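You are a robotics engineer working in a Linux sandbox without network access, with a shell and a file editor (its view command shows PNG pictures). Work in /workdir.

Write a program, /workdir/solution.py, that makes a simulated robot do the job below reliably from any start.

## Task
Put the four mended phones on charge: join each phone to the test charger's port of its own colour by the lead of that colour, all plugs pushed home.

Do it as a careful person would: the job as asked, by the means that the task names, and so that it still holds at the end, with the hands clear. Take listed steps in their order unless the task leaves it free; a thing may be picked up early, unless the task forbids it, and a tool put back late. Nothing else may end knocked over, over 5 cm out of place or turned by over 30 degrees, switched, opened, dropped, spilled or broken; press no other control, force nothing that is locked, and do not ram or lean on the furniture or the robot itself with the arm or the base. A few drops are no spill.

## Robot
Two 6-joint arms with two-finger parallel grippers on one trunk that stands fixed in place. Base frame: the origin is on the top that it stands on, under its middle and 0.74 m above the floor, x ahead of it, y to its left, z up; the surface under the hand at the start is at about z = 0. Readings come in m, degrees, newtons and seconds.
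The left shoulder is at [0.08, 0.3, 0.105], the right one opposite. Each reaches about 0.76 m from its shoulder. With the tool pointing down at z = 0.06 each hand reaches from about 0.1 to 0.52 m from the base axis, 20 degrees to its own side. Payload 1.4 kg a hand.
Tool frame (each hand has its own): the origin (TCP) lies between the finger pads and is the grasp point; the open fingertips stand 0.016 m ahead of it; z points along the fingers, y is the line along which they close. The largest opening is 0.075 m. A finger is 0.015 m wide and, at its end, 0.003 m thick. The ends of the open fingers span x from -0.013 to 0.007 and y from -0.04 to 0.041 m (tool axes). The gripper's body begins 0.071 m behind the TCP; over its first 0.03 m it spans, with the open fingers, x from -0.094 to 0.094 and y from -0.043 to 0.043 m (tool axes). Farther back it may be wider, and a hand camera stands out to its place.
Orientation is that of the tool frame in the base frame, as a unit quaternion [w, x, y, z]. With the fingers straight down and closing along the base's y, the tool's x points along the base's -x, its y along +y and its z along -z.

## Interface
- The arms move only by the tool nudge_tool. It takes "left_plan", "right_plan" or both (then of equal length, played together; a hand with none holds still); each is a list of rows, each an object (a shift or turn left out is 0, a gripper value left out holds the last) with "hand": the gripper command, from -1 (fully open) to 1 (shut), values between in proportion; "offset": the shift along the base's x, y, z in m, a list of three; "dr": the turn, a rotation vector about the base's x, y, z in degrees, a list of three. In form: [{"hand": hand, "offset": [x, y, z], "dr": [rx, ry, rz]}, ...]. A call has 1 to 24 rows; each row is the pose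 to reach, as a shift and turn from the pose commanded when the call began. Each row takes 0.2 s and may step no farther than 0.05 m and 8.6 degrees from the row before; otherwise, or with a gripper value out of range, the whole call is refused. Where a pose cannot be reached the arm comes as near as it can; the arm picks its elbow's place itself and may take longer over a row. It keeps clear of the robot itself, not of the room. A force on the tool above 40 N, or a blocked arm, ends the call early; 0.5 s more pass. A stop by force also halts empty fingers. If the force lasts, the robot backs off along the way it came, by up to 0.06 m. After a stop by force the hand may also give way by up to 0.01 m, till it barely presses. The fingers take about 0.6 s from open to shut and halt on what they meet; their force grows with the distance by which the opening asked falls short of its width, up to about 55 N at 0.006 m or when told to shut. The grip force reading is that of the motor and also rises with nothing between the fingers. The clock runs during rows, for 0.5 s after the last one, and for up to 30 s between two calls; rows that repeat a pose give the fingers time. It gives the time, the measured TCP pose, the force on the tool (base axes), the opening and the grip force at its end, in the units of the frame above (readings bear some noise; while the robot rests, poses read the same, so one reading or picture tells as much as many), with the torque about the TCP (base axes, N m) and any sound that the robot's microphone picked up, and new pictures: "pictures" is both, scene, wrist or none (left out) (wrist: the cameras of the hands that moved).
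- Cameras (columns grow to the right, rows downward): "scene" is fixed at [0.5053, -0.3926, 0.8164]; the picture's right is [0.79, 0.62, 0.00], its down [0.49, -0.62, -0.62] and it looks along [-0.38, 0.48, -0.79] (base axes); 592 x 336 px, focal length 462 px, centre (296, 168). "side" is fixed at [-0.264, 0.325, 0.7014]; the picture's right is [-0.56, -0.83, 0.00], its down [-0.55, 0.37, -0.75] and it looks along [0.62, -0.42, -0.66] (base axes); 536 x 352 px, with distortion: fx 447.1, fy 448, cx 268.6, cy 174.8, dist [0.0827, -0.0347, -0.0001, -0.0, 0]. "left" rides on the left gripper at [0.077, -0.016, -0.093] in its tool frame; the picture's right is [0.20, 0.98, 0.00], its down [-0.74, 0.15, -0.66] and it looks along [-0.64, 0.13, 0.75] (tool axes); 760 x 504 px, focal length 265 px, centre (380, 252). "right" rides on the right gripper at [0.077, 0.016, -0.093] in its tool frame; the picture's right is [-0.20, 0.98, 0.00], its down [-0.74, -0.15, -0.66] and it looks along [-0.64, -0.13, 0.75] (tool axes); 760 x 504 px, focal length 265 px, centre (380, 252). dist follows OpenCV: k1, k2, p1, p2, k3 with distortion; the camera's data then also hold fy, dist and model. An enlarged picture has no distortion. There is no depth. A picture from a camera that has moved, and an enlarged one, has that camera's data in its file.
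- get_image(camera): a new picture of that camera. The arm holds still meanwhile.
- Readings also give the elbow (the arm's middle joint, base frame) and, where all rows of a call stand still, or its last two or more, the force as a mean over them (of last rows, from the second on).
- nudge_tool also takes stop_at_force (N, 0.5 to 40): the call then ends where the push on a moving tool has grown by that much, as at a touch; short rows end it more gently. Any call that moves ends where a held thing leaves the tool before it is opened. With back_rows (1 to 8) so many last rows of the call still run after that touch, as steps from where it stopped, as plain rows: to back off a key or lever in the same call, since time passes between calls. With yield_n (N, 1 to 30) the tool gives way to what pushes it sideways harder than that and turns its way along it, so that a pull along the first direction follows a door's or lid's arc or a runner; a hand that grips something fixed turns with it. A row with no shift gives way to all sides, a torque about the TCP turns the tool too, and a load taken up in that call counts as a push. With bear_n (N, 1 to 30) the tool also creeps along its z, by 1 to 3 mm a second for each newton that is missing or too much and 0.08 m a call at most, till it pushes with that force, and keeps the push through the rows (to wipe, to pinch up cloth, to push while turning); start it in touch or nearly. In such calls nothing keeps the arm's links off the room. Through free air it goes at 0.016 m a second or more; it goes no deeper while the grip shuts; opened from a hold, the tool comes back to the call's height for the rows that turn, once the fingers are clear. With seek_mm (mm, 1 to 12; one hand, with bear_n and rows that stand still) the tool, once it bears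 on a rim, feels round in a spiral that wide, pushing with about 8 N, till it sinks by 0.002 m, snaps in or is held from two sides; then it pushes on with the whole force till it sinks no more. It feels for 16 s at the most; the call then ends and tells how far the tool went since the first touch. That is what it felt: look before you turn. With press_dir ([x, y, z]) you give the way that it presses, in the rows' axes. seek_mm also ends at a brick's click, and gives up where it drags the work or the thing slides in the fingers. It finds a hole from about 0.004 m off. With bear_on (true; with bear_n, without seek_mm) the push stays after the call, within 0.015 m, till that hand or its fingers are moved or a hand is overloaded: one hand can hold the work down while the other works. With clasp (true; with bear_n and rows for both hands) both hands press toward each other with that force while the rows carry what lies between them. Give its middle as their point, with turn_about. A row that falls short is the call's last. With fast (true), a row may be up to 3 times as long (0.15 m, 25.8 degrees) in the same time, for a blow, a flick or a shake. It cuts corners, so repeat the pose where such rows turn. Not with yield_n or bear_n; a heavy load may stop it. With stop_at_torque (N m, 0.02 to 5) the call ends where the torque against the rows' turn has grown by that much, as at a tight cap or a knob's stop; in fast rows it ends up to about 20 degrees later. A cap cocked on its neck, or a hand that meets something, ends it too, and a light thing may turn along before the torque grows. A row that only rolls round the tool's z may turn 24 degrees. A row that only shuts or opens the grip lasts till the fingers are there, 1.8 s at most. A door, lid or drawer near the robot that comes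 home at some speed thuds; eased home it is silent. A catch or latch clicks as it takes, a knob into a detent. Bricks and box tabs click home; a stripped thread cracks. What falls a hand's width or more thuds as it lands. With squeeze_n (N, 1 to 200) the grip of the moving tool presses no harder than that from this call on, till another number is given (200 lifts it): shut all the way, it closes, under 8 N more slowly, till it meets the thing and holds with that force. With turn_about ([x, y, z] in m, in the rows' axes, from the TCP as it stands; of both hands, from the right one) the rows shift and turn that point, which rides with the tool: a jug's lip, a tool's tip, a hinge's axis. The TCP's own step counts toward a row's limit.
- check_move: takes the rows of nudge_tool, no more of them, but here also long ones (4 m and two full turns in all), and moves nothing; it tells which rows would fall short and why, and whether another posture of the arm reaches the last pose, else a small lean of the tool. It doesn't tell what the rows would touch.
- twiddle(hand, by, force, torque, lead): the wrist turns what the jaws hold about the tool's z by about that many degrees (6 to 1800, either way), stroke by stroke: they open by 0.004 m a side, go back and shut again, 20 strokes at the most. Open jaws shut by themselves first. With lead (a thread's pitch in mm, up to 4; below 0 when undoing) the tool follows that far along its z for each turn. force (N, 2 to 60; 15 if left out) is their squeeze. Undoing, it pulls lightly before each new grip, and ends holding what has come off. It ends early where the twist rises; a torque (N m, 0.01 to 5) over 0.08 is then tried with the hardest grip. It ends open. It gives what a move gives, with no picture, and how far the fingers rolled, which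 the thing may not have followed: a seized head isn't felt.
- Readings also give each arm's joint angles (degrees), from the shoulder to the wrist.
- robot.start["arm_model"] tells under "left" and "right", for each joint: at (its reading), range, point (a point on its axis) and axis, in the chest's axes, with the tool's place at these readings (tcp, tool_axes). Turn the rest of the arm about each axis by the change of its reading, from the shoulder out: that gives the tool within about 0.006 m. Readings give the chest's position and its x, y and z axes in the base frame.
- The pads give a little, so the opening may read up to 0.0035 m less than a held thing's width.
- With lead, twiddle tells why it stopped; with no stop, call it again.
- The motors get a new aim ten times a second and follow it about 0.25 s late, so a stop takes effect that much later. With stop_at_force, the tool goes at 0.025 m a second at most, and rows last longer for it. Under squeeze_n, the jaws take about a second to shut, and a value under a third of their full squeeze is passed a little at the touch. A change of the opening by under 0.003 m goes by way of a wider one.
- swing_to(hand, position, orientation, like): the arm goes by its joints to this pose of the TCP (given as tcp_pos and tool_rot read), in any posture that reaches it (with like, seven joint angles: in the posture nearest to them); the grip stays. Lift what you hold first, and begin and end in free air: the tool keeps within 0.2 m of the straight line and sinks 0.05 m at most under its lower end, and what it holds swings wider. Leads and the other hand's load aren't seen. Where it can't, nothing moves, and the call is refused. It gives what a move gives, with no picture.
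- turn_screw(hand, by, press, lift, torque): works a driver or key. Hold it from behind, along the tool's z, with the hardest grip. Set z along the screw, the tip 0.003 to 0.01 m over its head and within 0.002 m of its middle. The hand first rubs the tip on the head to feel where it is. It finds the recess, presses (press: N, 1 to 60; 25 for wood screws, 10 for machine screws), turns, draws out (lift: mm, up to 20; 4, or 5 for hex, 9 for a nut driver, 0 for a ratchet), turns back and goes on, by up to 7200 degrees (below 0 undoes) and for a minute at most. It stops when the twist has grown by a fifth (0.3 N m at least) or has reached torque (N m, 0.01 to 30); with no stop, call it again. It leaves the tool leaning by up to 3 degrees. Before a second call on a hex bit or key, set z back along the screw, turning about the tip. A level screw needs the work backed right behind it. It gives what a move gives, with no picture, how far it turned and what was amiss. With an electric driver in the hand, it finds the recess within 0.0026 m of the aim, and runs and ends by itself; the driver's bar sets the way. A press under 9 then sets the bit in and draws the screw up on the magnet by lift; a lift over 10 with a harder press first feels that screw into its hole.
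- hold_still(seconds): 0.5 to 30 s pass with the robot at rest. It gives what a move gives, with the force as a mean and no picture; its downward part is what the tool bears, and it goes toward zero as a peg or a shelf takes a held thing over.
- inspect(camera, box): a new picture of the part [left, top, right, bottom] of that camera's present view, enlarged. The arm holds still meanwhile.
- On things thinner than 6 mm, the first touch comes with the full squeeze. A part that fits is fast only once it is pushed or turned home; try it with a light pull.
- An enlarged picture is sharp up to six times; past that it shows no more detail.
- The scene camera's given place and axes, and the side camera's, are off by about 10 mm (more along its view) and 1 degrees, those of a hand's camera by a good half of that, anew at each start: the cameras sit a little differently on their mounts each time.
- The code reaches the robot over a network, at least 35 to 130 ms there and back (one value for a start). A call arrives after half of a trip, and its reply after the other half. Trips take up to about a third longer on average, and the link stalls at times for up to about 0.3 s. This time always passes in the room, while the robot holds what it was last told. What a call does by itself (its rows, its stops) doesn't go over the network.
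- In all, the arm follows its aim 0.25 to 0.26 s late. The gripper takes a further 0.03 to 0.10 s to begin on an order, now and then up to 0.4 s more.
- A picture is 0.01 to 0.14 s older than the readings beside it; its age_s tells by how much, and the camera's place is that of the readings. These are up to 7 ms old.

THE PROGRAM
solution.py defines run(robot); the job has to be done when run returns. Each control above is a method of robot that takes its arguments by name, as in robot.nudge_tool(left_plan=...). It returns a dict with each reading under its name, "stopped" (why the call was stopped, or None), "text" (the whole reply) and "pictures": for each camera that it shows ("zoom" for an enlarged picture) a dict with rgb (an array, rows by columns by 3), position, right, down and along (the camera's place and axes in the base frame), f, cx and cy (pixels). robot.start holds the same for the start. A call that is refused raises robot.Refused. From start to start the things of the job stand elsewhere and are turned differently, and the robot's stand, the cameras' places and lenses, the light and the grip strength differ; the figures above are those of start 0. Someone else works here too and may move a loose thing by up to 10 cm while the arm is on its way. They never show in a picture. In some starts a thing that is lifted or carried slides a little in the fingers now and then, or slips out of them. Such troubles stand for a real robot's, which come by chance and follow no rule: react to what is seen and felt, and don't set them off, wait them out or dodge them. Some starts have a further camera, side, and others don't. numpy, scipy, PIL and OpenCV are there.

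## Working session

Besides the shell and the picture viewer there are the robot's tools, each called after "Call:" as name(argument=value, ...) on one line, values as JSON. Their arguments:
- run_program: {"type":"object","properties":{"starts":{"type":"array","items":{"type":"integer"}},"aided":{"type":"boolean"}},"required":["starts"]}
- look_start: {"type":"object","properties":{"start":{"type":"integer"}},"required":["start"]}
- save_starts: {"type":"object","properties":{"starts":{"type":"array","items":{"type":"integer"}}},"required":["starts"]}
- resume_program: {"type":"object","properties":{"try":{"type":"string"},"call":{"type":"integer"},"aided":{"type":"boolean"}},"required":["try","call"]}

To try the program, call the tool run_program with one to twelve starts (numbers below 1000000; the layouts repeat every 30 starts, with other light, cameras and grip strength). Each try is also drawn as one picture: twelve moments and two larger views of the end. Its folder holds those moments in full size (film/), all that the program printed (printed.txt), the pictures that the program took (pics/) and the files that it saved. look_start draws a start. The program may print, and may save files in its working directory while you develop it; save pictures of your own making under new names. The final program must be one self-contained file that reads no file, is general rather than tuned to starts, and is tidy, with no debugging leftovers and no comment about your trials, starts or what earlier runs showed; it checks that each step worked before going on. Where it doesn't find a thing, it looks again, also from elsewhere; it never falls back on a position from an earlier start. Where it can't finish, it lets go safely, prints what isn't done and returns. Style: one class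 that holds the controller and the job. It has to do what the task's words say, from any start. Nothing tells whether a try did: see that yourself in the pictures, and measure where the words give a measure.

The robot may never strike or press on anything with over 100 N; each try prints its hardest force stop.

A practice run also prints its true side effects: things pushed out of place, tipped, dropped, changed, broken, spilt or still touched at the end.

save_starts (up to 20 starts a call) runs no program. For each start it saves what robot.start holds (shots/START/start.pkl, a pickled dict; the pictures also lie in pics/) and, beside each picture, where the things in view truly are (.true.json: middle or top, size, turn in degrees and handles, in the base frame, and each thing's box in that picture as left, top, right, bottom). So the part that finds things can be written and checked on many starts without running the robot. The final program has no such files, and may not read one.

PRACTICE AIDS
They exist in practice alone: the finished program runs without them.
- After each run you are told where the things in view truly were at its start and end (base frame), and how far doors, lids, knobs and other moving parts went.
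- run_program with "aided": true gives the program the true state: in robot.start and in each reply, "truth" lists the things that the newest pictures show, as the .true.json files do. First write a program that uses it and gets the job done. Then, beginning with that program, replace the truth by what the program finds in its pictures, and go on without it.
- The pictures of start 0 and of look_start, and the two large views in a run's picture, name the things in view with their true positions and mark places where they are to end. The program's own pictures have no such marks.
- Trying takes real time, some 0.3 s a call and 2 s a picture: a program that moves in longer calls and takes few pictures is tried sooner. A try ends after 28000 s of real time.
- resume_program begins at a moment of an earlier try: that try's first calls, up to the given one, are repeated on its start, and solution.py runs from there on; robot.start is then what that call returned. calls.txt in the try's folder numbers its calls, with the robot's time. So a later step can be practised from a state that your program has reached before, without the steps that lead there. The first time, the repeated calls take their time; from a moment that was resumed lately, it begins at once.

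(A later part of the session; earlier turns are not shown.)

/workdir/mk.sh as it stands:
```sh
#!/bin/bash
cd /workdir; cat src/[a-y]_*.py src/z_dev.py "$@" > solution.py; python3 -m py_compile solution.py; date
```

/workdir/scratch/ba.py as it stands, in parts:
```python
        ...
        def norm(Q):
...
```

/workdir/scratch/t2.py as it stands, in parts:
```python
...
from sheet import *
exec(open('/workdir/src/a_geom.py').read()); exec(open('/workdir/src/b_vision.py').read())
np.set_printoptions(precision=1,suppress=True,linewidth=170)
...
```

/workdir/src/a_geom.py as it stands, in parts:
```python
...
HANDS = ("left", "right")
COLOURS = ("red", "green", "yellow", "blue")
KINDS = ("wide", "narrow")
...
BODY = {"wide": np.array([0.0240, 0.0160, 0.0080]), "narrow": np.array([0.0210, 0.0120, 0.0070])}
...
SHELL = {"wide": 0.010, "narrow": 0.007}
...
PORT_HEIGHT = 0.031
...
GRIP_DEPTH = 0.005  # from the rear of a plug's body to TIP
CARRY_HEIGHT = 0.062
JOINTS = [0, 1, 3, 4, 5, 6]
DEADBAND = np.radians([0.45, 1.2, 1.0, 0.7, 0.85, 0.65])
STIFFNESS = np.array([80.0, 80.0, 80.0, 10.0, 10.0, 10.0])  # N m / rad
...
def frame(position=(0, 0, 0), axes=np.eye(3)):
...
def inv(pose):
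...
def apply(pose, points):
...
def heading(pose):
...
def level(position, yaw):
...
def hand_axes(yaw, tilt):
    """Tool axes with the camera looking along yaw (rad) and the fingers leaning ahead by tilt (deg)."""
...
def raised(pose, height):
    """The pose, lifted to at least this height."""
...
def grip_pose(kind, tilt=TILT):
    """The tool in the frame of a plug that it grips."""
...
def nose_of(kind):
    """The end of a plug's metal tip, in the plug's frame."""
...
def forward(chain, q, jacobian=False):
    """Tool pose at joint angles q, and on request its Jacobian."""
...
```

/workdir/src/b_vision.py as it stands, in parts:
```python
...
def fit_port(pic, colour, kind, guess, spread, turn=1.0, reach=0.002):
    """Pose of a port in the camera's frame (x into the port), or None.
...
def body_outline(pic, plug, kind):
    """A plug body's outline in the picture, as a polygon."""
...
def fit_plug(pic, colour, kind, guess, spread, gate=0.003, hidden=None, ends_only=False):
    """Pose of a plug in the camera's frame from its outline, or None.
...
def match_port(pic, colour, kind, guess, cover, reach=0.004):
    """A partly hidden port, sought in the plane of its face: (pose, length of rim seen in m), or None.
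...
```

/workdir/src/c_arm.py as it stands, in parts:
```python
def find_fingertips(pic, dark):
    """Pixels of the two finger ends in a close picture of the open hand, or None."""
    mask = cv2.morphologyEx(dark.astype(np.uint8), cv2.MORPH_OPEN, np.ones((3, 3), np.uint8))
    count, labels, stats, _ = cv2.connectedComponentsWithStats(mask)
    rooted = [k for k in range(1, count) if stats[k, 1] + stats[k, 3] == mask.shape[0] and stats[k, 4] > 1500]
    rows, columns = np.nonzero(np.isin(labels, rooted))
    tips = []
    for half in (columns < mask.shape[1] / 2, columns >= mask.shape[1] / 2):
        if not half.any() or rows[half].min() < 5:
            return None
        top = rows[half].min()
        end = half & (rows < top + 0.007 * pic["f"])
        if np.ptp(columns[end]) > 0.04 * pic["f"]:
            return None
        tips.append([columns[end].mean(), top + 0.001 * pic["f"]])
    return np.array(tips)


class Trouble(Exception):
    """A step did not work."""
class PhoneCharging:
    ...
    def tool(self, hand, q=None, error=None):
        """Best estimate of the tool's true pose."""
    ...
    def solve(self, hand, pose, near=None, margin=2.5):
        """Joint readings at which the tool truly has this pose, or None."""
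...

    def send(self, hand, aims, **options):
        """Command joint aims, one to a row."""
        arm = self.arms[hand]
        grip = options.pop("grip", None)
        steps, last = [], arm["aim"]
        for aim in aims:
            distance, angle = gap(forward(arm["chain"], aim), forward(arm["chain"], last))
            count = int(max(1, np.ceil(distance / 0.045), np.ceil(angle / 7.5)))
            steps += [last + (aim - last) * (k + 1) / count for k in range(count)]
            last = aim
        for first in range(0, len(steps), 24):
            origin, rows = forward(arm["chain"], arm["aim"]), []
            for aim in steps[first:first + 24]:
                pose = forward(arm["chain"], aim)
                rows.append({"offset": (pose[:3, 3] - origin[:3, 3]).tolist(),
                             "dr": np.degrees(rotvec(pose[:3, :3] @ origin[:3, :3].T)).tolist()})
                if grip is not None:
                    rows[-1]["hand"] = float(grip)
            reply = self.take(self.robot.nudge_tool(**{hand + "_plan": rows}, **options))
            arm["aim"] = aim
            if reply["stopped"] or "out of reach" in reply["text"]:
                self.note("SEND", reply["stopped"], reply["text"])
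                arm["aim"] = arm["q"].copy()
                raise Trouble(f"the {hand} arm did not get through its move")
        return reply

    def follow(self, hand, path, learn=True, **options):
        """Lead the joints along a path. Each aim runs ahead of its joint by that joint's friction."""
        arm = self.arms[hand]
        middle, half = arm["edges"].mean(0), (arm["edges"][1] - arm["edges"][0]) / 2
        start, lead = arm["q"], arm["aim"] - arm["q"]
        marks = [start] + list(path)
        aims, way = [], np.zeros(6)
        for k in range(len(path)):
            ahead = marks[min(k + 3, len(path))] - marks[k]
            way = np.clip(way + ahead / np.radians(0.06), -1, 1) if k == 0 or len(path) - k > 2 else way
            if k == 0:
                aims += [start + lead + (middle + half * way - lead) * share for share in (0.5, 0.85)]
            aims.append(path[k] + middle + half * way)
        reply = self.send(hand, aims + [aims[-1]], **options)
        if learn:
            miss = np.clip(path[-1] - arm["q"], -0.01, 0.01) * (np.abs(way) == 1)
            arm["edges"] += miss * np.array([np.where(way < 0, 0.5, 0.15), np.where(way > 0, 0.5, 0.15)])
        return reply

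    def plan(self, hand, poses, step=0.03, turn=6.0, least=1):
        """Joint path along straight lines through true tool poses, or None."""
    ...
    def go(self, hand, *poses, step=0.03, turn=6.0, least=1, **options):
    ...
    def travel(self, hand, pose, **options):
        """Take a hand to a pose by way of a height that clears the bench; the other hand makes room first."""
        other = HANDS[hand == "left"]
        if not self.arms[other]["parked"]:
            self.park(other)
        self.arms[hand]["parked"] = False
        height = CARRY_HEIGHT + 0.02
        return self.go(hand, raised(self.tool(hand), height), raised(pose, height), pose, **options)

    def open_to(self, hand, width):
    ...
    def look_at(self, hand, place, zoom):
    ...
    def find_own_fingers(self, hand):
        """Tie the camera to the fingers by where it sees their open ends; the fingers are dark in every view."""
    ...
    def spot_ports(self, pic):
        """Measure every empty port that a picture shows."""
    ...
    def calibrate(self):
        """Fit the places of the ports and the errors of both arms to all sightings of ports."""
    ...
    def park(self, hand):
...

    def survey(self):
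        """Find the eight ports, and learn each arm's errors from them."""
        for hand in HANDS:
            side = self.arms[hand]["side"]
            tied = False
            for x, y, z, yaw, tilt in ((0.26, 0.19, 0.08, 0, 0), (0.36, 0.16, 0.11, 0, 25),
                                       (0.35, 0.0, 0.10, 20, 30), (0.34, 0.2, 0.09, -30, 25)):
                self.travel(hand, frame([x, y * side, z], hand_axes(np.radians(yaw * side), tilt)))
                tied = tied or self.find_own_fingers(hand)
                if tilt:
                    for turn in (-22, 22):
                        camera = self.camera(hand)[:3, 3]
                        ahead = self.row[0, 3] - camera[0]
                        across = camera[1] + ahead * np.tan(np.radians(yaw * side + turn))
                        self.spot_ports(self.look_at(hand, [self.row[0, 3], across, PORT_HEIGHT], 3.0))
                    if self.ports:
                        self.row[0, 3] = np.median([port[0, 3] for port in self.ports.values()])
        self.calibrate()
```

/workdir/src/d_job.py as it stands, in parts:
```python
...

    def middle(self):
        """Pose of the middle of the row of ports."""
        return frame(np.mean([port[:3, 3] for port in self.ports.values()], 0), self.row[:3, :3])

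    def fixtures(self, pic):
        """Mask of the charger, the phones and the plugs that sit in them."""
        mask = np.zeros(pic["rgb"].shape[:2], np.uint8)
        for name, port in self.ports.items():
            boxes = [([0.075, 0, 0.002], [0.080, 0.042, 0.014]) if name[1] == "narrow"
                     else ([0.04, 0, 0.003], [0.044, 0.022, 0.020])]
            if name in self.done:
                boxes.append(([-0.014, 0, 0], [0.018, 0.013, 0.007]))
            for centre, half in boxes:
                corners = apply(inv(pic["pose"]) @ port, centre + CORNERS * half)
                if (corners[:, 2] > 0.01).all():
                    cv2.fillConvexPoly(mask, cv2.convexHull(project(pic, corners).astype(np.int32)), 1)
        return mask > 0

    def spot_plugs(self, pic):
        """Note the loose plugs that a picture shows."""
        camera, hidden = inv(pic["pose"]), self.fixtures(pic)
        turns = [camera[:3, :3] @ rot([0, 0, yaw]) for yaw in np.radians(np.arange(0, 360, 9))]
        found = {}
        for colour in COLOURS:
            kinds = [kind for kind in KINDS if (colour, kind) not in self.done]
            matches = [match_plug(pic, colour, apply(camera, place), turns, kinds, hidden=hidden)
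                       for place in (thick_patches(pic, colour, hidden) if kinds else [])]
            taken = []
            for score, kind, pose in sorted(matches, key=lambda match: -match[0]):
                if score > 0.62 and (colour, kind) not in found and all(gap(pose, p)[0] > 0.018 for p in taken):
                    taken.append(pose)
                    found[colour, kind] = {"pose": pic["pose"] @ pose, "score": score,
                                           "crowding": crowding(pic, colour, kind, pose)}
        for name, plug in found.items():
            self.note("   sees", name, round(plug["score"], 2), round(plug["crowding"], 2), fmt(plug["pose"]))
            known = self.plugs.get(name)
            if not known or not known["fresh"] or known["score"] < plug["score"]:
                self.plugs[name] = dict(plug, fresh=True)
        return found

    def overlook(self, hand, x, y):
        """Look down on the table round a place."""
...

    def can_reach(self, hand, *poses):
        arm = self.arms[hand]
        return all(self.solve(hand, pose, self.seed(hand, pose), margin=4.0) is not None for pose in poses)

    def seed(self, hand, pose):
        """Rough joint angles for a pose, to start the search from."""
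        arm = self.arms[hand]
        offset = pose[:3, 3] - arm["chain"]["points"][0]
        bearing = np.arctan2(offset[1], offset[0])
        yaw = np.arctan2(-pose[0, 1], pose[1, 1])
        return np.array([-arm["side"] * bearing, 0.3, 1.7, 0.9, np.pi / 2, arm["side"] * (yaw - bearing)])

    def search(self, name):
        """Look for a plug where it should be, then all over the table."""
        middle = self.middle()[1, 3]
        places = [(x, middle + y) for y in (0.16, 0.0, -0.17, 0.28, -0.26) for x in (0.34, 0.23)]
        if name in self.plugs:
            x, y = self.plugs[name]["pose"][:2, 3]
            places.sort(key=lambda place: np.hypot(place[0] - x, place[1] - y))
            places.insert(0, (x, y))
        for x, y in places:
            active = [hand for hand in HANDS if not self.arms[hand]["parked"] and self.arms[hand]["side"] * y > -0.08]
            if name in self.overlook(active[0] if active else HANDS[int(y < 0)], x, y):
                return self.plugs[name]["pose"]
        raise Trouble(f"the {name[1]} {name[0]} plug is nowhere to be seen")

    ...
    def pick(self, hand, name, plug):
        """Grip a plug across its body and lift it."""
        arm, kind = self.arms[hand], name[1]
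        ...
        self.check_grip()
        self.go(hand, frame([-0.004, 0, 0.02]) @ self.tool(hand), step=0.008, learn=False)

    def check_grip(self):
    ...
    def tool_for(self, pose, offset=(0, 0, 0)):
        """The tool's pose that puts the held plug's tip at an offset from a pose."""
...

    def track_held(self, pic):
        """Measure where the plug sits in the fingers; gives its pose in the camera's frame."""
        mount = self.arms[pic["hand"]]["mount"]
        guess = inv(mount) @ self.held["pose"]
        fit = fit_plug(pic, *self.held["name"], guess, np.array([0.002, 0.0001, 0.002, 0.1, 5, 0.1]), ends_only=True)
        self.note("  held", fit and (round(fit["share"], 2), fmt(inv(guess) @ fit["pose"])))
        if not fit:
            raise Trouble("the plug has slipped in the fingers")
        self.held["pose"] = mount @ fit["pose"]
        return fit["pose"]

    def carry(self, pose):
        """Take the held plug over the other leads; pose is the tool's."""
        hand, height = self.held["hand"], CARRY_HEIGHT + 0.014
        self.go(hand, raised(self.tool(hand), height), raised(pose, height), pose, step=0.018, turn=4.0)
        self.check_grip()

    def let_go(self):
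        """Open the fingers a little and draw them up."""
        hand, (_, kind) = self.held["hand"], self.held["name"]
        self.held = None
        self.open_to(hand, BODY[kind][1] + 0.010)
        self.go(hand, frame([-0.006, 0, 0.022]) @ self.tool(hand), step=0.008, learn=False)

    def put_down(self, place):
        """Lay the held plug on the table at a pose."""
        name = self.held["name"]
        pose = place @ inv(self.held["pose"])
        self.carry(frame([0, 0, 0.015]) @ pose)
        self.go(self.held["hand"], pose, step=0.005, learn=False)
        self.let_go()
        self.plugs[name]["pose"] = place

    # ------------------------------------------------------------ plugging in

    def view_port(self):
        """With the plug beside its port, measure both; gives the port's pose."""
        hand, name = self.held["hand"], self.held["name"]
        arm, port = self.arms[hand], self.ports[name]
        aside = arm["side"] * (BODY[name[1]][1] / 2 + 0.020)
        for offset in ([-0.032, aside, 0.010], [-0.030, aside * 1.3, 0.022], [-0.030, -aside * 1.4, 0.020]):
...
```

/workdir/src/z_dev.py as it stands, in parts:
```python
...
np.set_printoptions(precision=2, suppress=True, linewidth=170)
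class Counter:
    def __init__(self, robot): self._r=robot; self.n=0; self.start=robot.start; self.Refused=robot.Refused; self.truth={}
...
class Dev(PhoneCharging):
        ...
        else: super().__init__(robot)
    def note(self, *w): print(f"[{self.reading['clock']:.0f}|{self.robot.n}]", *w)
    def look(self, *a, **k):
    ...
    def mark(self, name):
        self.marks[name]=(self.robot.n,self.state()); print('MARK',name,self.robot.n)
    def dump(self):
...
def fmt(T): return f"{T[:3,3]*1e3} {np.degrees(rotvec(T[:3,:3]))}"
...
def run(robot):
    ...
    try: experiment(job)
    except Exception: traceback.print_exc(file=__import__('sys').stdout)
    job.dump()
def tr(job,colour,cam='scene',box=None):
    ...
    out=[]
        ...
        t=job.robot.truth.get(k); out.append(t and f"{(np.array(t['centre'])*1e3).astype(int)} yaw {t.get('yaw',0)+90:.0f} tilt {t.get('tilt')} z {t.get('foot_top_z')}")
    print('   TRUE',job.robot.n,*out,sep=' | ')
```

```bash
cd /workdir; python3 - <<'E'
import re
s=open('src/c_arm.py').read()
# survey
i=s.index("    def survey(self):")
s=s[:i]+'''    def middle(self):
        """Pose of the middle of the charger's face."""
        across = [port[1, 3] for name, port in self.ports.items() if name[1] == "wide"]
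        y = np.mean(across) if across else 0.0
        return frame([self.row[0, 3] - y * np.tan(heading(self.row)), y, PORT_HEIGHT], self.row[:3, :3])

    def view_row(self, hand, back, across, height, yaw, tilt):
        """Look for ports from a place given from the charger; across and yaw count towards the hand's own side."""
        side, middle = self.arms[hand]["side"], self.middle()
        y = side * np.clip(side * middle[1, 3] + across, -0.03, 0.33)
        pose = frame([middle[0, 3] - back, y, height], hand_axes(np.radians(yaw * side), tilt))
        if not self.can_reach(hand, pose):
            return
        self.travel(hand, pose, grip=-1)
        camera = self.camera(hand)[:3, 3]
        for turn in (-22, 22):
            y = camera[1] + (middle[0, 3] - camera[0]) * np.tan(np.radians(yaw * side + turn))
            self.spot_ports(self.look_at(hand, [middle[0, 3], y, PORT_HEIGHT], 3.0))
        if self.ports:
            self.row[0, 3] = np.median([port[0, 3] for port in self.ports.values()])

    def survey(self):
        """Find the eight ports, and learn each arm's errors from them."""
        for hand in HANDS:
            side = self.arms[hand]["side"]
            for x, y, yaw in ((0.24, 0.14, 0), (0.25, 0.05, -20), (0.22, 0.10, 15), (0.28, 0.0, -45)):
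                self.travel(hand, frame([x, y * side, 0.075], hand_axes(np.radians(yaw * side), 0)), grip=-1)
                if self.find_own_fingers(hand):
                    break
            for view in ((0.08, 0.06, 0.10, 0, 25), (0.06, -0.03, 0.09, 20, 30), (0.07, 0.15, 0.09, -30, 25),
                         (0.05, 0.19, 0.09, 0, 25)):
                self.view_row(hand, *view)
        for hand in HANDS[::-1]:
            for view in ((0.09, 0.28, 0.08, 0, 25), (0.09, 0.12, 0.08, 0, 25), (0.09, 0.0, 0.08, 0, 25)):
                if len(self.ports) < len(COLOURS) * len(KINDS):
                    self.view_row(hand, *view)
        if not self.ports:
            raise Trouble("no port can be seen")
        self.calibrate()
'''
s=s.replace('''    mask = cv2.morphologyEx(dark.astype(np.uint8), cv2.MORPH_OPEN, np.ones((3, 3), np.uint8))
''','''    mask = cv2.morphologyEx(dark[:-len(dark) // 6].astype(np.uint8), cv2.MORPH_OPEN, np.ones((3, 3), np.uint8))
''').replace("stats[k, 4] > 1500]","stats[k, 4] > 600]")
s=s.replace('''    def follow(self, hand, path, learn=True, **options):
        """Lead the joints along a path. Each aim runs ahead of its joint by that joint's friction."""
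        arm = self.arms[hand]
''','''    def follow(self, hand, path, learn=True, loads=None, **options):
        """Lead the joints along a path. Each aim runs ahead of its joint by its friction, and by loads if given."""
        arm = self.arms[hand]
        loads = np.zeros((len(path), 6)) if loads is None else loads
''').replace("aims.append(path[k] + middle + half * way)","aims.append(path[k] + middle + half * way + loads[k])")
s=s.replace('''    def send(self, hand, aims, **options):''','''    def can_reach(self, hand, *poses):
        return all(self.solve(hand, pose, self.seed(hand, pose), margin=4.0) is not None for pose in poses)

    def seed(self, hand, pose):
        """Rough joint angles for a pose, to start the search from."""
        arm = self.arms[hand]
        offset = pose[:3, 3] - arm["chain"]["points"][0]
        bearing = np.arctan2(offset[1], offset[0])
        yaw = np.arctan2(-pose[0, 1], pose[1, 1])
        return np.array([-arm["side"] * bearing, 0.3, 1.7, 0.9, np.pi / 2, arm["side"] * (yaw - bearing)])

    def send(self, hand, aims, **options):''')
s=s.replace("        height = CARRY_HEIGHT + 0.02\n        return self.go(hand, raised(self.tool(hand), height), raised(pose, height), pose, **options)","        return self.go(hand, raised(self.tool(hand), TRAVEL_HEIGHT), raised(pose, TRAVEL_HEIGHT), pose, **options)")
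open('src/c_arm.py','w').write(s)
s=open('src/a_geom.py').read()
s=s.replace("CARRY_HEIGHT = 0.062\n","CARRY_HEIGHT = 0.064  # of the TCP with a plug in the fingers\nTRAVEL_HEIGHT = 0.082\n")
open('src/a_geom.py','w').write(s)

s=open('src/d_job.py').read()
def cut(s,a,b):
    i=s.index(a); j=s.index(b,i); return s[:i]+s[j:]
s=cut(s,"    def middle(self):","    def fixtures(")
s=cut(s,"    def can_reach(self","    def search(")
i=s.index("    def track_held(")
s=s[:i]+'''    def track_held(self, pic):
        """Make sure that the plug still sits in the fingers as it was gripped."""
        mount = self.arms[pic["hand"]]["mount"]
        guess = inv(mount) @ self.held["pose"]
        fit = fit_plug(pic, *self.held["name"], guess, np.array([0.002, 0.0001, 0.001, 0.1, 3, 0.1]), ends_only=True)
        self.note("  held", fit and (round(fit["share"], 2), fmt(inv(guess) @ fit["pose"])))

    def carry(self, pose):
        """Take the held plug over the other leads; pose is the tool's."""
        hand = self.held["hand"]
        self.go(hand, raised(self.tool(hand), CARRY_HEIGHT), raised(pose, CARRY_HEIGHT), pose, step=0.018, turn=4.0)
        self.check_grip()

    def let_go(self):
        """Open the fingers a little and draw them up."""
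        hand, (_, kind) = self.held["hand"], self.held["name"]
        self.held = None
        self.open_to(hand, BODY[kind][1] + 0.010)
        self.go(hand, frame([-0.006, 0, 0.022]) @ self.tool(hand), step=0.008, learn=False)

    def put_down(self, place):
        """Lay the held plug on the table at a pose."""
        name = self.held["name"]
        pose = place @ inv(self.held["pose"])
        self.carry(frame([0, 0, 0.015]) @ pose)
        self.go(self.held["hand"], pose, step=0.005, learn=False)
        self.let_go()
        self.plugs[name]["pose"] = place

    # ------------------------------------------------------------ plugging in

    def view_port(self):
        """With the plug beside its port, measure the port; gives its pose."""
        hand, name = self.held["hand"], self.held["name"]
        arm, port = self.arms[hand], self.ports[name]
        aside = arm["side"] * (BODY[name[1]][1] / 2 + 0.020)
        for offset in ([-0.030, aside, 0.016], [-0.028, aside * 1.3, 0.026], [-0.030, -aside * 1.4, 0.020]):
            if not self.can_reach(hand, self.tool_for(port, offset)):
                continue
            self.carry(self.tool_for(port, offset))
            pic = self.look_at(hand, port[:3, 3], 6)
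            cover = body_outline(pic, inv(arm["mount"]) @ self.held["pose"], name[1])
            found = match_port(pic, *name, inv(pic["pose"]) @ port, cover, 0.009)
            fit = found and fit_port(pic, *name, found[0], 0.006, reach=0.001)
            self.note("  port", found and round(found[1] * 1e3), fit and (round(fit["share"], 2), fmt(inv(port) @ pic["pose"] @ fit["pose"])))
            if fit and fit["share"] > 0.65:
                return frame((pic["pose"] @ fit["pose"])[:3, 3], port[:3, :3])
        raise Trouble("the port cannot be seen")

    def sight(self, port, track=False):
        """Correct a port's place by what shows of it just ahead of the held plug."""
        hand, name = self.held["hand"], self.held["name"]
        pic = self.look_at(hand, apply(self.nose(), [-0.008, 0, 0]), 6)
        if track:
            self.track_held(pic)
        plug = inv(self.arms[hand]["mount"]) @ self.held["pose"]
        found = match_port(pic, *name, inv(pic["pose"]) @ port, body_outline(pic, plug, name[1]))
        self.note("  sight", found and (round(found[1] * 1e3), fmt(inv(port) @ pic["pose"] @ found[0])))
        if found:
            port = pic["pose"] @ found[0]
        self.note("    nose", fmt(inv(port) @ self.nose()))
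        return port

    def line_up(self, port, offset):
        """Bring the plug's tip to the line of sight through its port; gives the port's corrected pose and that line."""
        hand = self.held["hand"]
        way = port[:3, :3].T @ (self.nose()[:3, 3] - self.camera(hand)[:3, 3])
        way /= way[0]
        gate = offset - 0.005 * way
        height = max(0.0, (inv(port) @ self.nose())[2, 3] - 0.002)
        self.go(hand, self.tool_for(port, [-0.024, 0, height]), self.tool_for(port, [-0.021, 0, 0]),
                self.tool_for(port, [-0.016, 0, 0]), step=0.003)
        port = self.sight(port, track=True)
        for attempt in range(5):
            back = [self.tool_for(port, gate - [0.007, 0, 0])] * bool(attempt)
            self.go(hand, *back, self.tool_for(port, gate), step=0.0015)
            port = self.sight(port)
            miss = (inv(port) @ self.nose())[:3, 3] - gate
            if np.linalg.norm(miss - miss[0] * way) < 0.0006 + 0.0002 * attempt:
                break
        return port, way

    def push_home(self, port, offset, way):
        """Lead the tip on to the port, then bear on it. Tells whether the plug snapped in."""
        hand, kind = self.held["hand"], self.held["name"][1]
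        arm = self.arms[hand]
        touch = offset + 0.004 * way
        self.go(hand, self.tool_for(port, touch), step=0.001, learn=False)
        self.note("  touch", fmt(inv(port) @ self.nose()))
        self.look_at(hand, apply(self.nose(), [-0.008, 0, 0]), 6)
        path = self.plan(hand, [self.tool_for(port, [SHELL[kind] + 0.002, *touch[1:]])], least=10)
        if path is None:
            raise Trouble(f"the {hand} arm cannot reach")
        pose, jac = forward(arm["chain"], path[-1], True)
        lever = pose[:3, :3] @ (self.held["pose"] @ nose_of(kind))[:3, 3]
        give = jac.T @ np.r_[port[:3, 0], np.cross(lever, port[:3, 0])] / STIFFNESS
        force = 13.0
        reply = self.follow(hand, path, learn=False, loads=np.outer(np.linspace(0, 1, len(path)) ** 1.5 * force, give))
        self.note("  press", force, fmt(inv(port) @ self.nose()), [l for l in reply["text"].split("\\n") if "heard" in l])
        while "snap" not in reply["text"] and force < 18:
            force += 3
            reply = self.send(hand, [arm["aim"] + give * more for more in (1, 2, 3, 3)])
            self.note("  press", force, fmt(inv(port) @ self.nose()), [l for l in reply["text"].split("\\n") if "heard" in l])
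        rest = self.solve(hand, frame(-0.00012 * force * port[:3, 0]) @ self.tool(hand)) + arm["edges"].mean(0)
        self.send(hand, [arm["aim"] + (rest - arm["aim"]) * share for share in (0.3, 0.6, 0.85, 1)])
        self.note("  rest", fmt(inv(port) @ self.nose()))
        self.look_at(hand, apply(self.nose(), [-0.008, 0, 0]), 6)
        return "snap" in reply["text"]

    def insert(self):
        """Put the held plug into its port and let go of it."""
        hand, name = self.held["hand"], self.held["name"]
        port = self.view_port()
        for y, z in ((0, 0.0005), (0, 0.002), (0, -0.001), (0.001, 0.001), (-0.001, 0.001)):
            offset = np.array([0, y, z])
            port, way = self.line_up(port, offset)
            home = self.push_home(port, offset, way)
            self.note("TRY", hand, name, (y, z), home)
            if home:
                self.done.add(name)
                self.plugs.pop(name)
                self.let_go()
                return
            self.go(hand, frame(-0.012 * port[:3, 0]) @ self.tool(hand), step=0.002, learn=False)
            self.check_grip()
        raise Trouble("the plug does not go in")

    # ------------------------------------------------------------ the job

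    def takers(self, name, plug):
        """The hands that can grip a plug at this pose, the nearer one first."""
        grip = plug @ grip_pose(name[1])
        return [hand for hand in HANDS[::1 if plug[1, 3] > 0 else -1]
                if self.can_reach(hand, grip, raised(grip, TRAVEL_HEIGHT))]

    def set_aside(self, name):
        """Lay a plug behind the charger's middle, where both hands reach it and no finished lead will lie."""
        plug = self.search(name)
        takers = self.takers(name, plug)
        if not takers:
            raise Trouble("the plug is out of reach")
        partner = self.ports[name[0], KINDS[name[1] == "wide"]]
        side = np.sign(plug[1, 3] - partner[1, 3])
        self.pick(takers[0], name, plug)
        self.put_down(self.middle() @ frame([-0.18, 0.032 * side, BODY[name[1]][2] / 2 - PORT_HEIGHT]))

    def plug_in(self, name):
        """Fetch a plug with a hand that reaches its port, by way of the middle of the table if need be."""
        port = self.ports[name]
        pluggers = self.takers(name, port @ frame([0.025, 0, 0]) @ inv(nose_of(name[1])))
        plug = self.search(name)
        hands = [hand for hand in self.takers(name, plug) if hand in pluggers]
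        self.note("PLUG", name, hands, pluggers)
        if not hands:
            self.set_aside(name)
            raise Trouble("the plug had to be handed over")
        self.pick(max(hands, key=lambda hand: self.arms[hand]["side"] * (plug + port)[1, 3]), name, plug)
        self.insert()

    def recover(self):
        """After a failed step: put down what is held and get the hands clear."""
        if self.held:
            try:
                self.check_grip()
                nose = self.nose()
                self.put_down(level([min(nose[0, 3], self.row[0, 3] - 0.09), nose[1, 3], 0.004], 0))
            except Trouble:
                if self.held:
                    self.let_go()

    def steps(self):
        """The order of work. A finished lead should never come to lie on a plug that is still loose."""
        phones = sorted(COLOURS, key=lambda colour: self.ports[colour, "narrow"][1, 3])
        last, late, early, third = phones
        return [(self.plug_in, last, "wide"), (self.plug_in, third, "wide"), (self.set_aside, last, "narrow"),
                (self.plug_in, early, "wide"), (self.plug_in, early, "narrow"), (self.plug_in, third, "narrow"),
                (self.plug_in, late, "wide"), (self.plug_in, late, "narrow"), (self.plug_in, last, "narrow")]

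    def scan(self):
        middle = self.middle()
        for hand, y in (("right", -0.20), ("right", -0.06), ("left", 0.08), ("left", 0.22)):
            self.overlook(hand, middle[0, 3] - 0.10, middle[1, 3] + y)
'''
s=s.replace("self.go(hand, frame([-0.004, 0, 0.02]) @ self.tool(hand), step=0.008, learn=False)","self.go(hand, frame([-0.012, 0, 0.016]) @ self.tool(hand), step=0.008, learn=False)\n        self.track_held(self.look_at(hand, apply(self.nose(), [-0.008, 0, 0]), 6))")
open('src/d_job.py','w').write(s)

s=open('src/z_dev.py').read()
s=s.replace('''    def note(self, *w): print(f"[{self.reading['clock']:.0f}|{self.robot.n}]", *w)''','''    def note(self, *w): print(f"[{self.reading['clock']:.0f}|{self.robot.n}]", *w, file=LOG, flush=True)''')
s=s.replace("class Counter:","LOG=open('log.txt','w')\nclass Counter:")
s=s.replace("print('MARK',name,self.robot.n)","self.note('MARK',name,self.robot.n)")
s=s.replace("    except Exception: traceback.print_exc(file=__import__('sys').stdout)","    except Exception as e: traceback.print_exc(file=LOG); LOG.flush(); print('EXC',repr(e)[:80])")
s=s.replace("    print('   TRUE',job.robot.n,*out,sep=' | ')","    job.note('   TRUE',*out)")
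open('src/z_dev.py','w').write(s)
E
cat > scratch/e10.py <<'E'
def experiment(job):
    job.survey(); job.mark('survey'); job.scan(); job.mark('scan')
    for k,(do,colour,kind) in enumerate(job.steps()):
        for attempt in range(3):
            job.note('STEP',k,do.__name__,colour,kind)
            try:
                do((colour,kind)); break
            except Trouble as e:
                job.note('TROUBLE',e); job.recover()
        job.mark(f's{k}'); job.robot.get_image(camera='scene')
    for h in HANDS: job.park(h)
    print('done',len(job.done))
E
./mk.sh scratch/e10.py
```

```text
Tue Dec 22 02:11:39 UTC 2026
```

Call:
run_program(starts=[1,8,14,22], aided=true)

```text
start 1: the program ran to its end; ended at 652 s after 383 calls; force stops 0; side effects: none; picture: runs/021_start1/film.png
truly, at the start (base frame, m): green lead middle [0.302, 0.003, 0.002]; wide green plug middle [0.393, -0.022, 0.004], turned -127.0 degrees; narrow green plug middle [0.348, -0.079, 0.004], turned -128.0 degrees; red lead middle [0.282, 0.2, 0.002]; wide red plug middle [0.375, 0.219, 0.004], turned -55.0 degrees; narrow red plug middle [0.333, 0.278, 0.004], turned -55.0 degrees; blue lead middle [0.313, -0.277, 0.002]; wide blue plug middle [0.374, -0.204, 0.004], turned -62.0 degrees; narrow blue plug middle [0.407, -0.268, 0.004], turned -62.0 degrees; yellow lead middle [0.279, 0.104, 0.002]; wide yellow plug middle [0.344, 0.038, 0.004], turned -115.0 degrees; narrow yellow plug middle [0.372, 0.099, 0.004], turned -114.0 degrees; large camera middle [0.415, -0.359, 0.016], turned -86.0 degrees; small camera middle [0.339, -0.359, 0.016], turned -90.0 degrees; green phone middle [0.509, 0.225, 0.031], turned -90.0 degrees; logic board middle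 [0.415, -0.415, 0.015], turned -86.0 degrees
truly, at the end (base frame, m): green lead middle [0.349, 0.146, 0.015]; wide green plug middle [0.422, 0.031, 0.031], turned -100.0 degrees; narrow green plug middle [0.362, 0.273, 0.009], turned 174.0 degrees; red lead middle [0.337, 0.101, 0.022]; wide red plug middle [0.423, 0.064, 0.032], turned -90.0 degrees; narrow red plug middle [0.423, 0.137, 0.031], turned -90.0 degrees; blue lead middle [0.313, -0.278, 0.002]; wide blue plug middle [0.374, -0.204, 0.004], turned -61.0 degrees; narrow blue plug middle [0.407, -0.268, 0.004], turned -62.0 degrees; yellow lead middle [0.342, -0.22, 0.012]; wide yellow plug middle [0.324, -0.136, 0.004], turned 19.0 degrees; narrow yellow plug middle [0.423, -0.205, 0.031], turned -90.0 degrees; small camera middle [0.339, -0.359, 0.016], turned -90.0 degrees; large camera middle [0.415, -0.359, 0.016], turned -86.0 degrees; selfie camera middle [0.349, -0.415, 0.015], turned -85.0 degrees; camera bezel middle [0.257, -0.359, 0.015], turned -90.0 degrees
done 5

start 8: the program ran to its end; ended at 550 s after 327 calls; force stops 0; side effects: ch lead red c is still touched; picture: runs/021_start8/film.png
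truly, at the start (base frame, m): green lead middle [0.28, -0.05, 0.002]; wide green plug middle [0.371, -0.028, 0.004], turned -99.0 degrees; narrow green plug middle [0.36, -0.099, 0.004], turned -99.0 degrees; red lead middle [0.225, 0.254, 0.002]; wide red plug middle [0.288, 0.184, 0.004], turned -115.0 degrees; narrow red plug middle [0.318, 0.249, 0.004], turned -115.0 degrees; blue lead middle [0.188, -0.17, 0.002]; wide blue plug middle [0.265, -0.115, 0.004], turned -77.0 degrees; narrow blue plug middle [0.281, -0.185, 0.004], turned -77.0 degrees; yellow lead middle [0.298, 0.036, 0.002]; wide yellow plug middle [0.39, 0.016, 0.004], turned -80.0 degrees; narrow yellow plug middle [0.377, 0.086, 0.004], turned -80.0 degrees; large camera middle [0.415, -0.359, 0.016], turned -86.0 degrees; small camera middle [0.339, -0.359, 0.016], turned -90.0 degrees; green phone middle [0.509, 0.225, 0.031], turned -90.0 degrees; logic board middle [0.415, -0.415, 0.015], turned -86.0 degrees
truly, at the end (base frame, m): green lead middle [0.319, 0.153, 0.022]; wide green plug middle [0.342, 0.037, 0.005], turned 37.0 degrees; narrow green plug middle [0.423, 0.225, 0.031], turned -90.0 degrees; red lead middle [0.34, 0.108, 0.012]; wide red plug middle [0.423, 0.064, 0.031], turned -90.0 degrees; narrow red plug middle [0.421, 0.141, 0.019], turned -83.0 degrees; blue lead middle [0.338, -0.081, 0.017]; wide blue plug middle [0.423, -0.044, 0.031], turned -90.0 degrees; narrow blue plug middle [0.423, -0.117, 0.031], turned -90.0 degrees; yellow lead middle [0.336, 0.054, 0.011]; wide yellow plug middle [0.421, -0.004, 0.03], turned -103.0 degrees; narrow yellow plug middle [0.415, 0.12, 0.004], turned -75.0 degrees; red phone middle [0.509, 0.137, 0.031], turned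 -90.0 degrees; green phone middle [0.509, 0.225, 0.031], turned -90.0 degrees; blue phone middle [0.509, -0.117, 0.031], turned -90.0 degrees; yellow phone middle [0.509, -0.205, 0.031], turned -90.0 degrees
EXC Trouble('the right arm cannot reach')

start 14: the program ran to its end; ended at 469 s after 271 calls; force stops 0; side effects: none; picture: runs/021_start14/film.png
truly, at the start (base frame, m): green lead middle [0.201, 0.03, 0.002]; wide green plug middle [0.292, 0.054, 0.004], turned -98.0 degrees; narrow green plug middle [0.282, -0.017, 0.004], turned -98.0 degrees; red lead middle [0.182, 0.21, 0.002]; wide red plug middle [0.271, 0.215, 0.004], turned -64.0 degrees; narrow red plug middle [0.255, 0.265, 0.004], turned -72.0 degrees; blue lead middle [0.162, -0.15, 0.002]; wide blue plug middle [0.239, -0.095, 0.004], turned -77.0 degrees; narrow blue plug middle [0.255, -0.165, 0.004], turned -77.0 degrees; yellow lead middle [0.231, 0.125, 0.002]; wide yellow plug middle [0.318, 0.089, 0.004], turned -90.0 degrees; narrow yellow plug middle [0.318, 0.161, 0.004], turned -90.0 degrees; green phone middle [0.459, 0.275, 0.031], turned -90.0 degrees; large camera middle [0.365, -0.309, 0.016], turned -86.0 degrees; logic board middle [0.365, -0.365, 0.015], turned -86.0 degrees; red phone middle [0.459, 0.187, 0.031], turned -90.0 degrees
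truly, at the end (base frame, m): green lead middle [0.269, 0.214, 0.023]; wide green plug middle [0.298, 0.103, 0.005], turned 35.0 degrees; narrow green plug middle [0.373, 0.275, 0.031], turned -90.0 degrees; red lead middle [0.288, 0.151, 0.018]; wide red plug middle [0.373, 0.114, 0.031], turned -90.0 degrees; narrow red plug middle [0.373, 0.187, 0.031], turned -90.0 degrees; blue lead middle [0.162, -0.15, 0.002]; wide blue plug middle [0.239, -0.095, 0.004], turned -77.0 degrees; narrow blue plug middle [0.255, -0.165, 0.004], turned -77.0 degrees; yellow lead middle [0.348, -0.071, 0.017]; wide yellow plug middle [0.373, 0.042, 0.031], turned -90.0 degrees; narrow yellow plug middle [0.373, -0.155, 0.031], turned -90.0 degrees; large camera middle [0.365, -0.309, 0.016], turned -86.0 degrees; logic board middle [0.365, -0.365, 0.015], turned -86.0 degrees; green phone middle [0.459, 0.275, 0.031], turned -90.0 degrees; small camera middle [0.289, -0.309, 0.016], turned -90.0 degrees
done 5

start 22: the program ran to its end; ended at 652 s after 382 calls; force stops 0; side effects: none; picture: runs/021_start22/film.png
truly, at the start (base frame, m): green lead middle [0.288, -0.038, 0.002]; wide green plug middle [0.38, -0.031, 0.004], turned -108.0 degrees; narrow green plug middle [0.361, -0.099, 0.004], turned -109.0 degrees; red lead middle [0.303, 0.227, 0.002]; wide red plug middle [0.366, 0.156, 0.004], turned -115.0 degrees; narrow red plug middle [0.396, 0.221, 0.004], turned -116.0 degrees; blue lead middle [0.285, -0.222, 0.002]; wide blue plug middle [0.37, -0.181, 0.004], turned -87.0 degrees; narrow blue plug middle [0.374, -0.253, 0.004], turned -87.0 degrees; yellow lead middle [0.25, 0.055, 0.002]; wide yellow plug middle [0.336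, 0.042, 0.004], turned -73.0 degrees; narrow yellow plug middle [0.332, 0.109, 0.004], turned -73.0 degrees; large camera middle [0.415, -0.359, 0.016], turned -86.0 degrees; small camera middle [0.339, -0.359, 0.016], turned -90.0 degrees; green phone middle [0.509, 0.225, 0.031], turned -90.0 degrees; logic board middle [0.415, -0.415, 0.015], turned -86.0 degrees
truly, at the end (base frame, m): green lead middle [0.325, 0.11, 0.018]; wide green plug middle [0.423, 0.028, 0.031], turned -90.0 degrees; narrow green plug middle [0.339, 0.226, 0.009], turned 173.0 degrees; red lead middle [0.339, 0.102, 0.016]; wide red plug middle [0.423, 0.064, 0.031], turned -90.0 degrees; narrow red plug middle [0.423, 0.137, 0.031], turned -90.0 degrees; blue lead middle [0.285, -0.222, 0.002]; wide blue plug middle [0.37, -0.181, 0.004], turned -87.0 degrees; narrow blue plug middle [0.374, -0.253, 0.004], turned -87.0 degrees; yellow lead middle [0.265, -0.003, 0.003]; wide yellow plug middle [0.364, 0.036, 0.009], turned -67.0 degrees; narrow yellow plug middle [0.272, 0.08, 0.004], turned -45.0 degrees; small camera middle [0.339, -0.359, 0.016], turned -90.0 degrees; large camera middle [0.415, -0.359, 0.016], turned -86.0 degrees; selfie camera middle [0.349, -0.415, 0.015], turned -85.0 degrees; logic board middle [0.415, -0.415, 0.015], turned -86.0 degrees
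done 4
```

```bash
cd /workdir; for s in 1 8 14 22; do echo == $s; grep -E "STEP|TROUBLE|TRY|SEND" runs/021_start$s/log.txt | cut -c1-110 | sed 's/^\[[0-9]*|/[/' | awk '{printf "%s; ", $0} END {print ""}' | sed "s/'//g; s/; \[\([0-9]*\)\] STEP/\n[\1] STEP/g"; done
```

```text
== 1
[38] STEP 0 plug_in yellow wide; [48] TROUBLE the fingers do not get round the plug
[48] STEP 0 plug_in yellow wide; [74] TRY left (yellow, wide) (0, 0.0005) True
[77] STEP 1 plug_in green wide; [87] TROUBLE the fingers do not get round the plug
[87] STEP 1 plug_in green wide; [109] TRY left (green, wide) (0, 0.0005) True
[112] STEP 2 set_aside yellow narrow
[126] STEP 3 plug_in red wide; [150] TRY left (red, wide) (0, 0.0005) True
[153] STEP 4 plug_in red narrow; [177] TRY left (red, narrow) (0, 0.0005) True
[180] STEP 5 plug_in green narrow; [211] TRY left (green, narrow) (0, 0.0005) False; [231] TRY left (green, narrow) (0, 0.002) False; [251] TRY left (green, narrow) (0, -0.001) False; [271] TRY left (green, narrow) (0.001, 0.001) False; [289] TRY left (green, narrow) (-0.001, 0.001) False; [290] TROUBLE the plug does not go in
[294] STEP 5 plug_in green narrow; [304] TROUBLE the plug is not where it was
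[304] STEP 5 plug_in green narrow; [314] TROUBLE the plug is not where it was
[315] STEP 6 plug_in blue wide; [322] TROUBLE the plug is not where it was
[322] STEP 6 plug_in blue wide; [328] TROUBLE the plug is not where it was
[328] STEP 6 plug_in blue wide; [334] TROUBLE the plug is not where it was
[335] STEP 7 plug_in blue narrow; [341] TROUBLE the plug is not where it was
[341] STEP 7 plug_in blue narrow; [347] TROUBLE the plug is not where it was
[347] STEP 7 plug_in blue narrow; [353] TROUBLE the plug is not where it was
[354] STEP 8 plug_in yellow narrow; [377] TRY right (yellow, narrow) (0, 0.0005) True; 
== 8
[38] STEP 0 plug_in yellow wide; [64] TRY left (yellow, wide) (0, 0.0005) True
[67] STEP 1 plug_in green wide; [77] TROUBLE the fingers do not get round the plug
[77] STEP 1 plug_in green wide; [87] TROUBLE the fingers do not get round the plug
[87] STEP 1 plug_in green wide; [97] TROUBLE the fingers do not get round the plug
[98] STEP 2 set_aside yellow narrow; [102] TROUBLE the plug is not where it was
[102] STEP 2 set_aside yellow narrow; [106] TROUBLE the plug is not where it was
[106] STEP 2 set_aside yellow narrow; [110] TROUBLE the plug is not where it was
[111] STEP 3 plug_in red wide; [133] TRY left (red, wide) (0, 0.0005) True
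[136] STEP 4 plug_in red narrow; [158] TRY left (red, narrow) (0, 0.0005) True
[161] STEP 5 plug_in green narrow; [192] TRY left (green, narrow) (0, 0.0005) True
[195] STEP 6 plug_in blue wide; [222] TRY right (blue, wide) (0, 0.0005) True
[225] STEP 7 plug_in blue narrow; [255] TRY right (blue, narrow) (0, 0.0005) False; [275] TRY right (blue, narrow) (0, 0.002) False; [287] TRY right (blue, narrow) (0, -0.001) True
[290] STEP 8 plug_in yellow narrow; [302] TROUBLE the fingers do not get round the plug
[302] STEP 8 plug_in yellow narrow; [314] TROUBLE the fingers do not get round the plug
[314] STEP 8 plug_in yellow narrow; [326] TROUBLE the fingers do not get round the plug; 
== 14
[38] STEP 0 plug_in yellow wide; [58] TRY left (yellow, wide) (0, 0.0005) True
[61] STEP 1 plug_in green wide; [71] TROUBLE the fingers do not get round the plug
[71] STEP 1 plug_in green wide; [81] TROUBLE the fingers do not get round the plug
[81] STEP 1 plug_in green wide; [91] TROUBLE the fingers do not get round the plug
[92] STEP 2 set_aside yellow narrow
[106] STEP 3 plug_in red wide; [128] TRY left (red, wide) (0, 0.0005) True
[131] STEP 4 plug_in red narrow; [155] TRY left (red, narrow) (0, 0.0005) True
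[158] STEP 5 plug_in green narrow; [184] TRY left (green, narrow) (0, 0.0005) True
[187] STEP 6 plug_in blue wide; [194] TROUBLE the plug is not where it was
[194] STEP 6 plug_in blue wide; [200] TROUBLE the plug is not where it was
[200] STEP 6 plug_in blue wide; [206] TROUBLE the plug is not where it was
[207] STEP 7 plug_in blue narrow; [213] TROUBLE the plug is not where it was
[213] STEP 7 plug_in blue narrow; [219] TROUBLE the plug is not where it was
[219] STEP 7 plug_in blue narrow; [225] TROUBLE the plug is not where it was
[226] STEP 8 plug_in yellow narrow; [244] TROUBLE the plug had to be handed over
[244] STEP 8 plug_in yellow narrow; [265] TRY right (yellow, narrow) (0, 0.0005) True; 
== 22
[38] STEP 0 plug_in yellow wide; [64] TRY left (yellow, wide) (0, 0.0005) True
[67] STEP 1 plug_in green wide; [78] TROUBLE the fingers do not get round the plug
[78] STEP 1 plug_in green wide; [88] TROUBLE the fingers do not get round the plug
[88] STEP 1 plug_in green wide; [114] TRY right (green, wide) (0, 0.0005) False; [134] TRY right (green, wide) (0, 0.002) False; [150] TRY right (green, wide) (0, -0.001) True
[153] STEP 2 set_aside yellow narrow
[168] STEP 3 plug_in red wide; [196] TRY left (red, wide) (0, 0.0005) True
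[199] STEP 4 plug_in red narrow; [223] TRY left (red, narrow) (0, 0.0005) True
[226] STEP 5 plug_in green narrow; [259] TRY left (green, narrow) (0, 0.0005) False; [279] TRY left (green, narrow) (0, 0.002) False; [297] SEND stopped in row 4 (left hand): the arm was blocked; the commanded pose is now the measured one c; [297] TROUBLE the left arm did not get through its move
[301] STEP 5 plug_in green narrow; [310] TROUBLE the plug is not in the fingers as it should be
[312] STEP 5 plug_in green narrow; [326] TROUBLE the plug is not where it was
[327] STEP 6 plug_in blue wide; [334] TROUBLE the plug is not where it was
[334] STEP 6 plug_in blue wide; [340] TROUBLE the plug is not where it was
[340] STEP 6 plug_in blue wide; [346] TROUBLE the plug is not where it was
[347] STEP 7 plug_in blue narrow; [353] TROUBLE the plug is not where it was
[353] STEP 7 plug_in blue narrow; [359] TROUBLE the plug is not where it was
[359] STEP 7 plug_in blue narrow; [365] TROUBLE the plug is not where it was
[366] STEP 8 plug_in yellow narrow; [370] TROUBLE the plug is not where it was
[370] STEP 8 plug_in yellow narrow; [374] TROUBLE the plug is not where it was
[374] STEP 8 plug_in yellow narrow; [378] TROUBLE the plug is not where it was; 
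```

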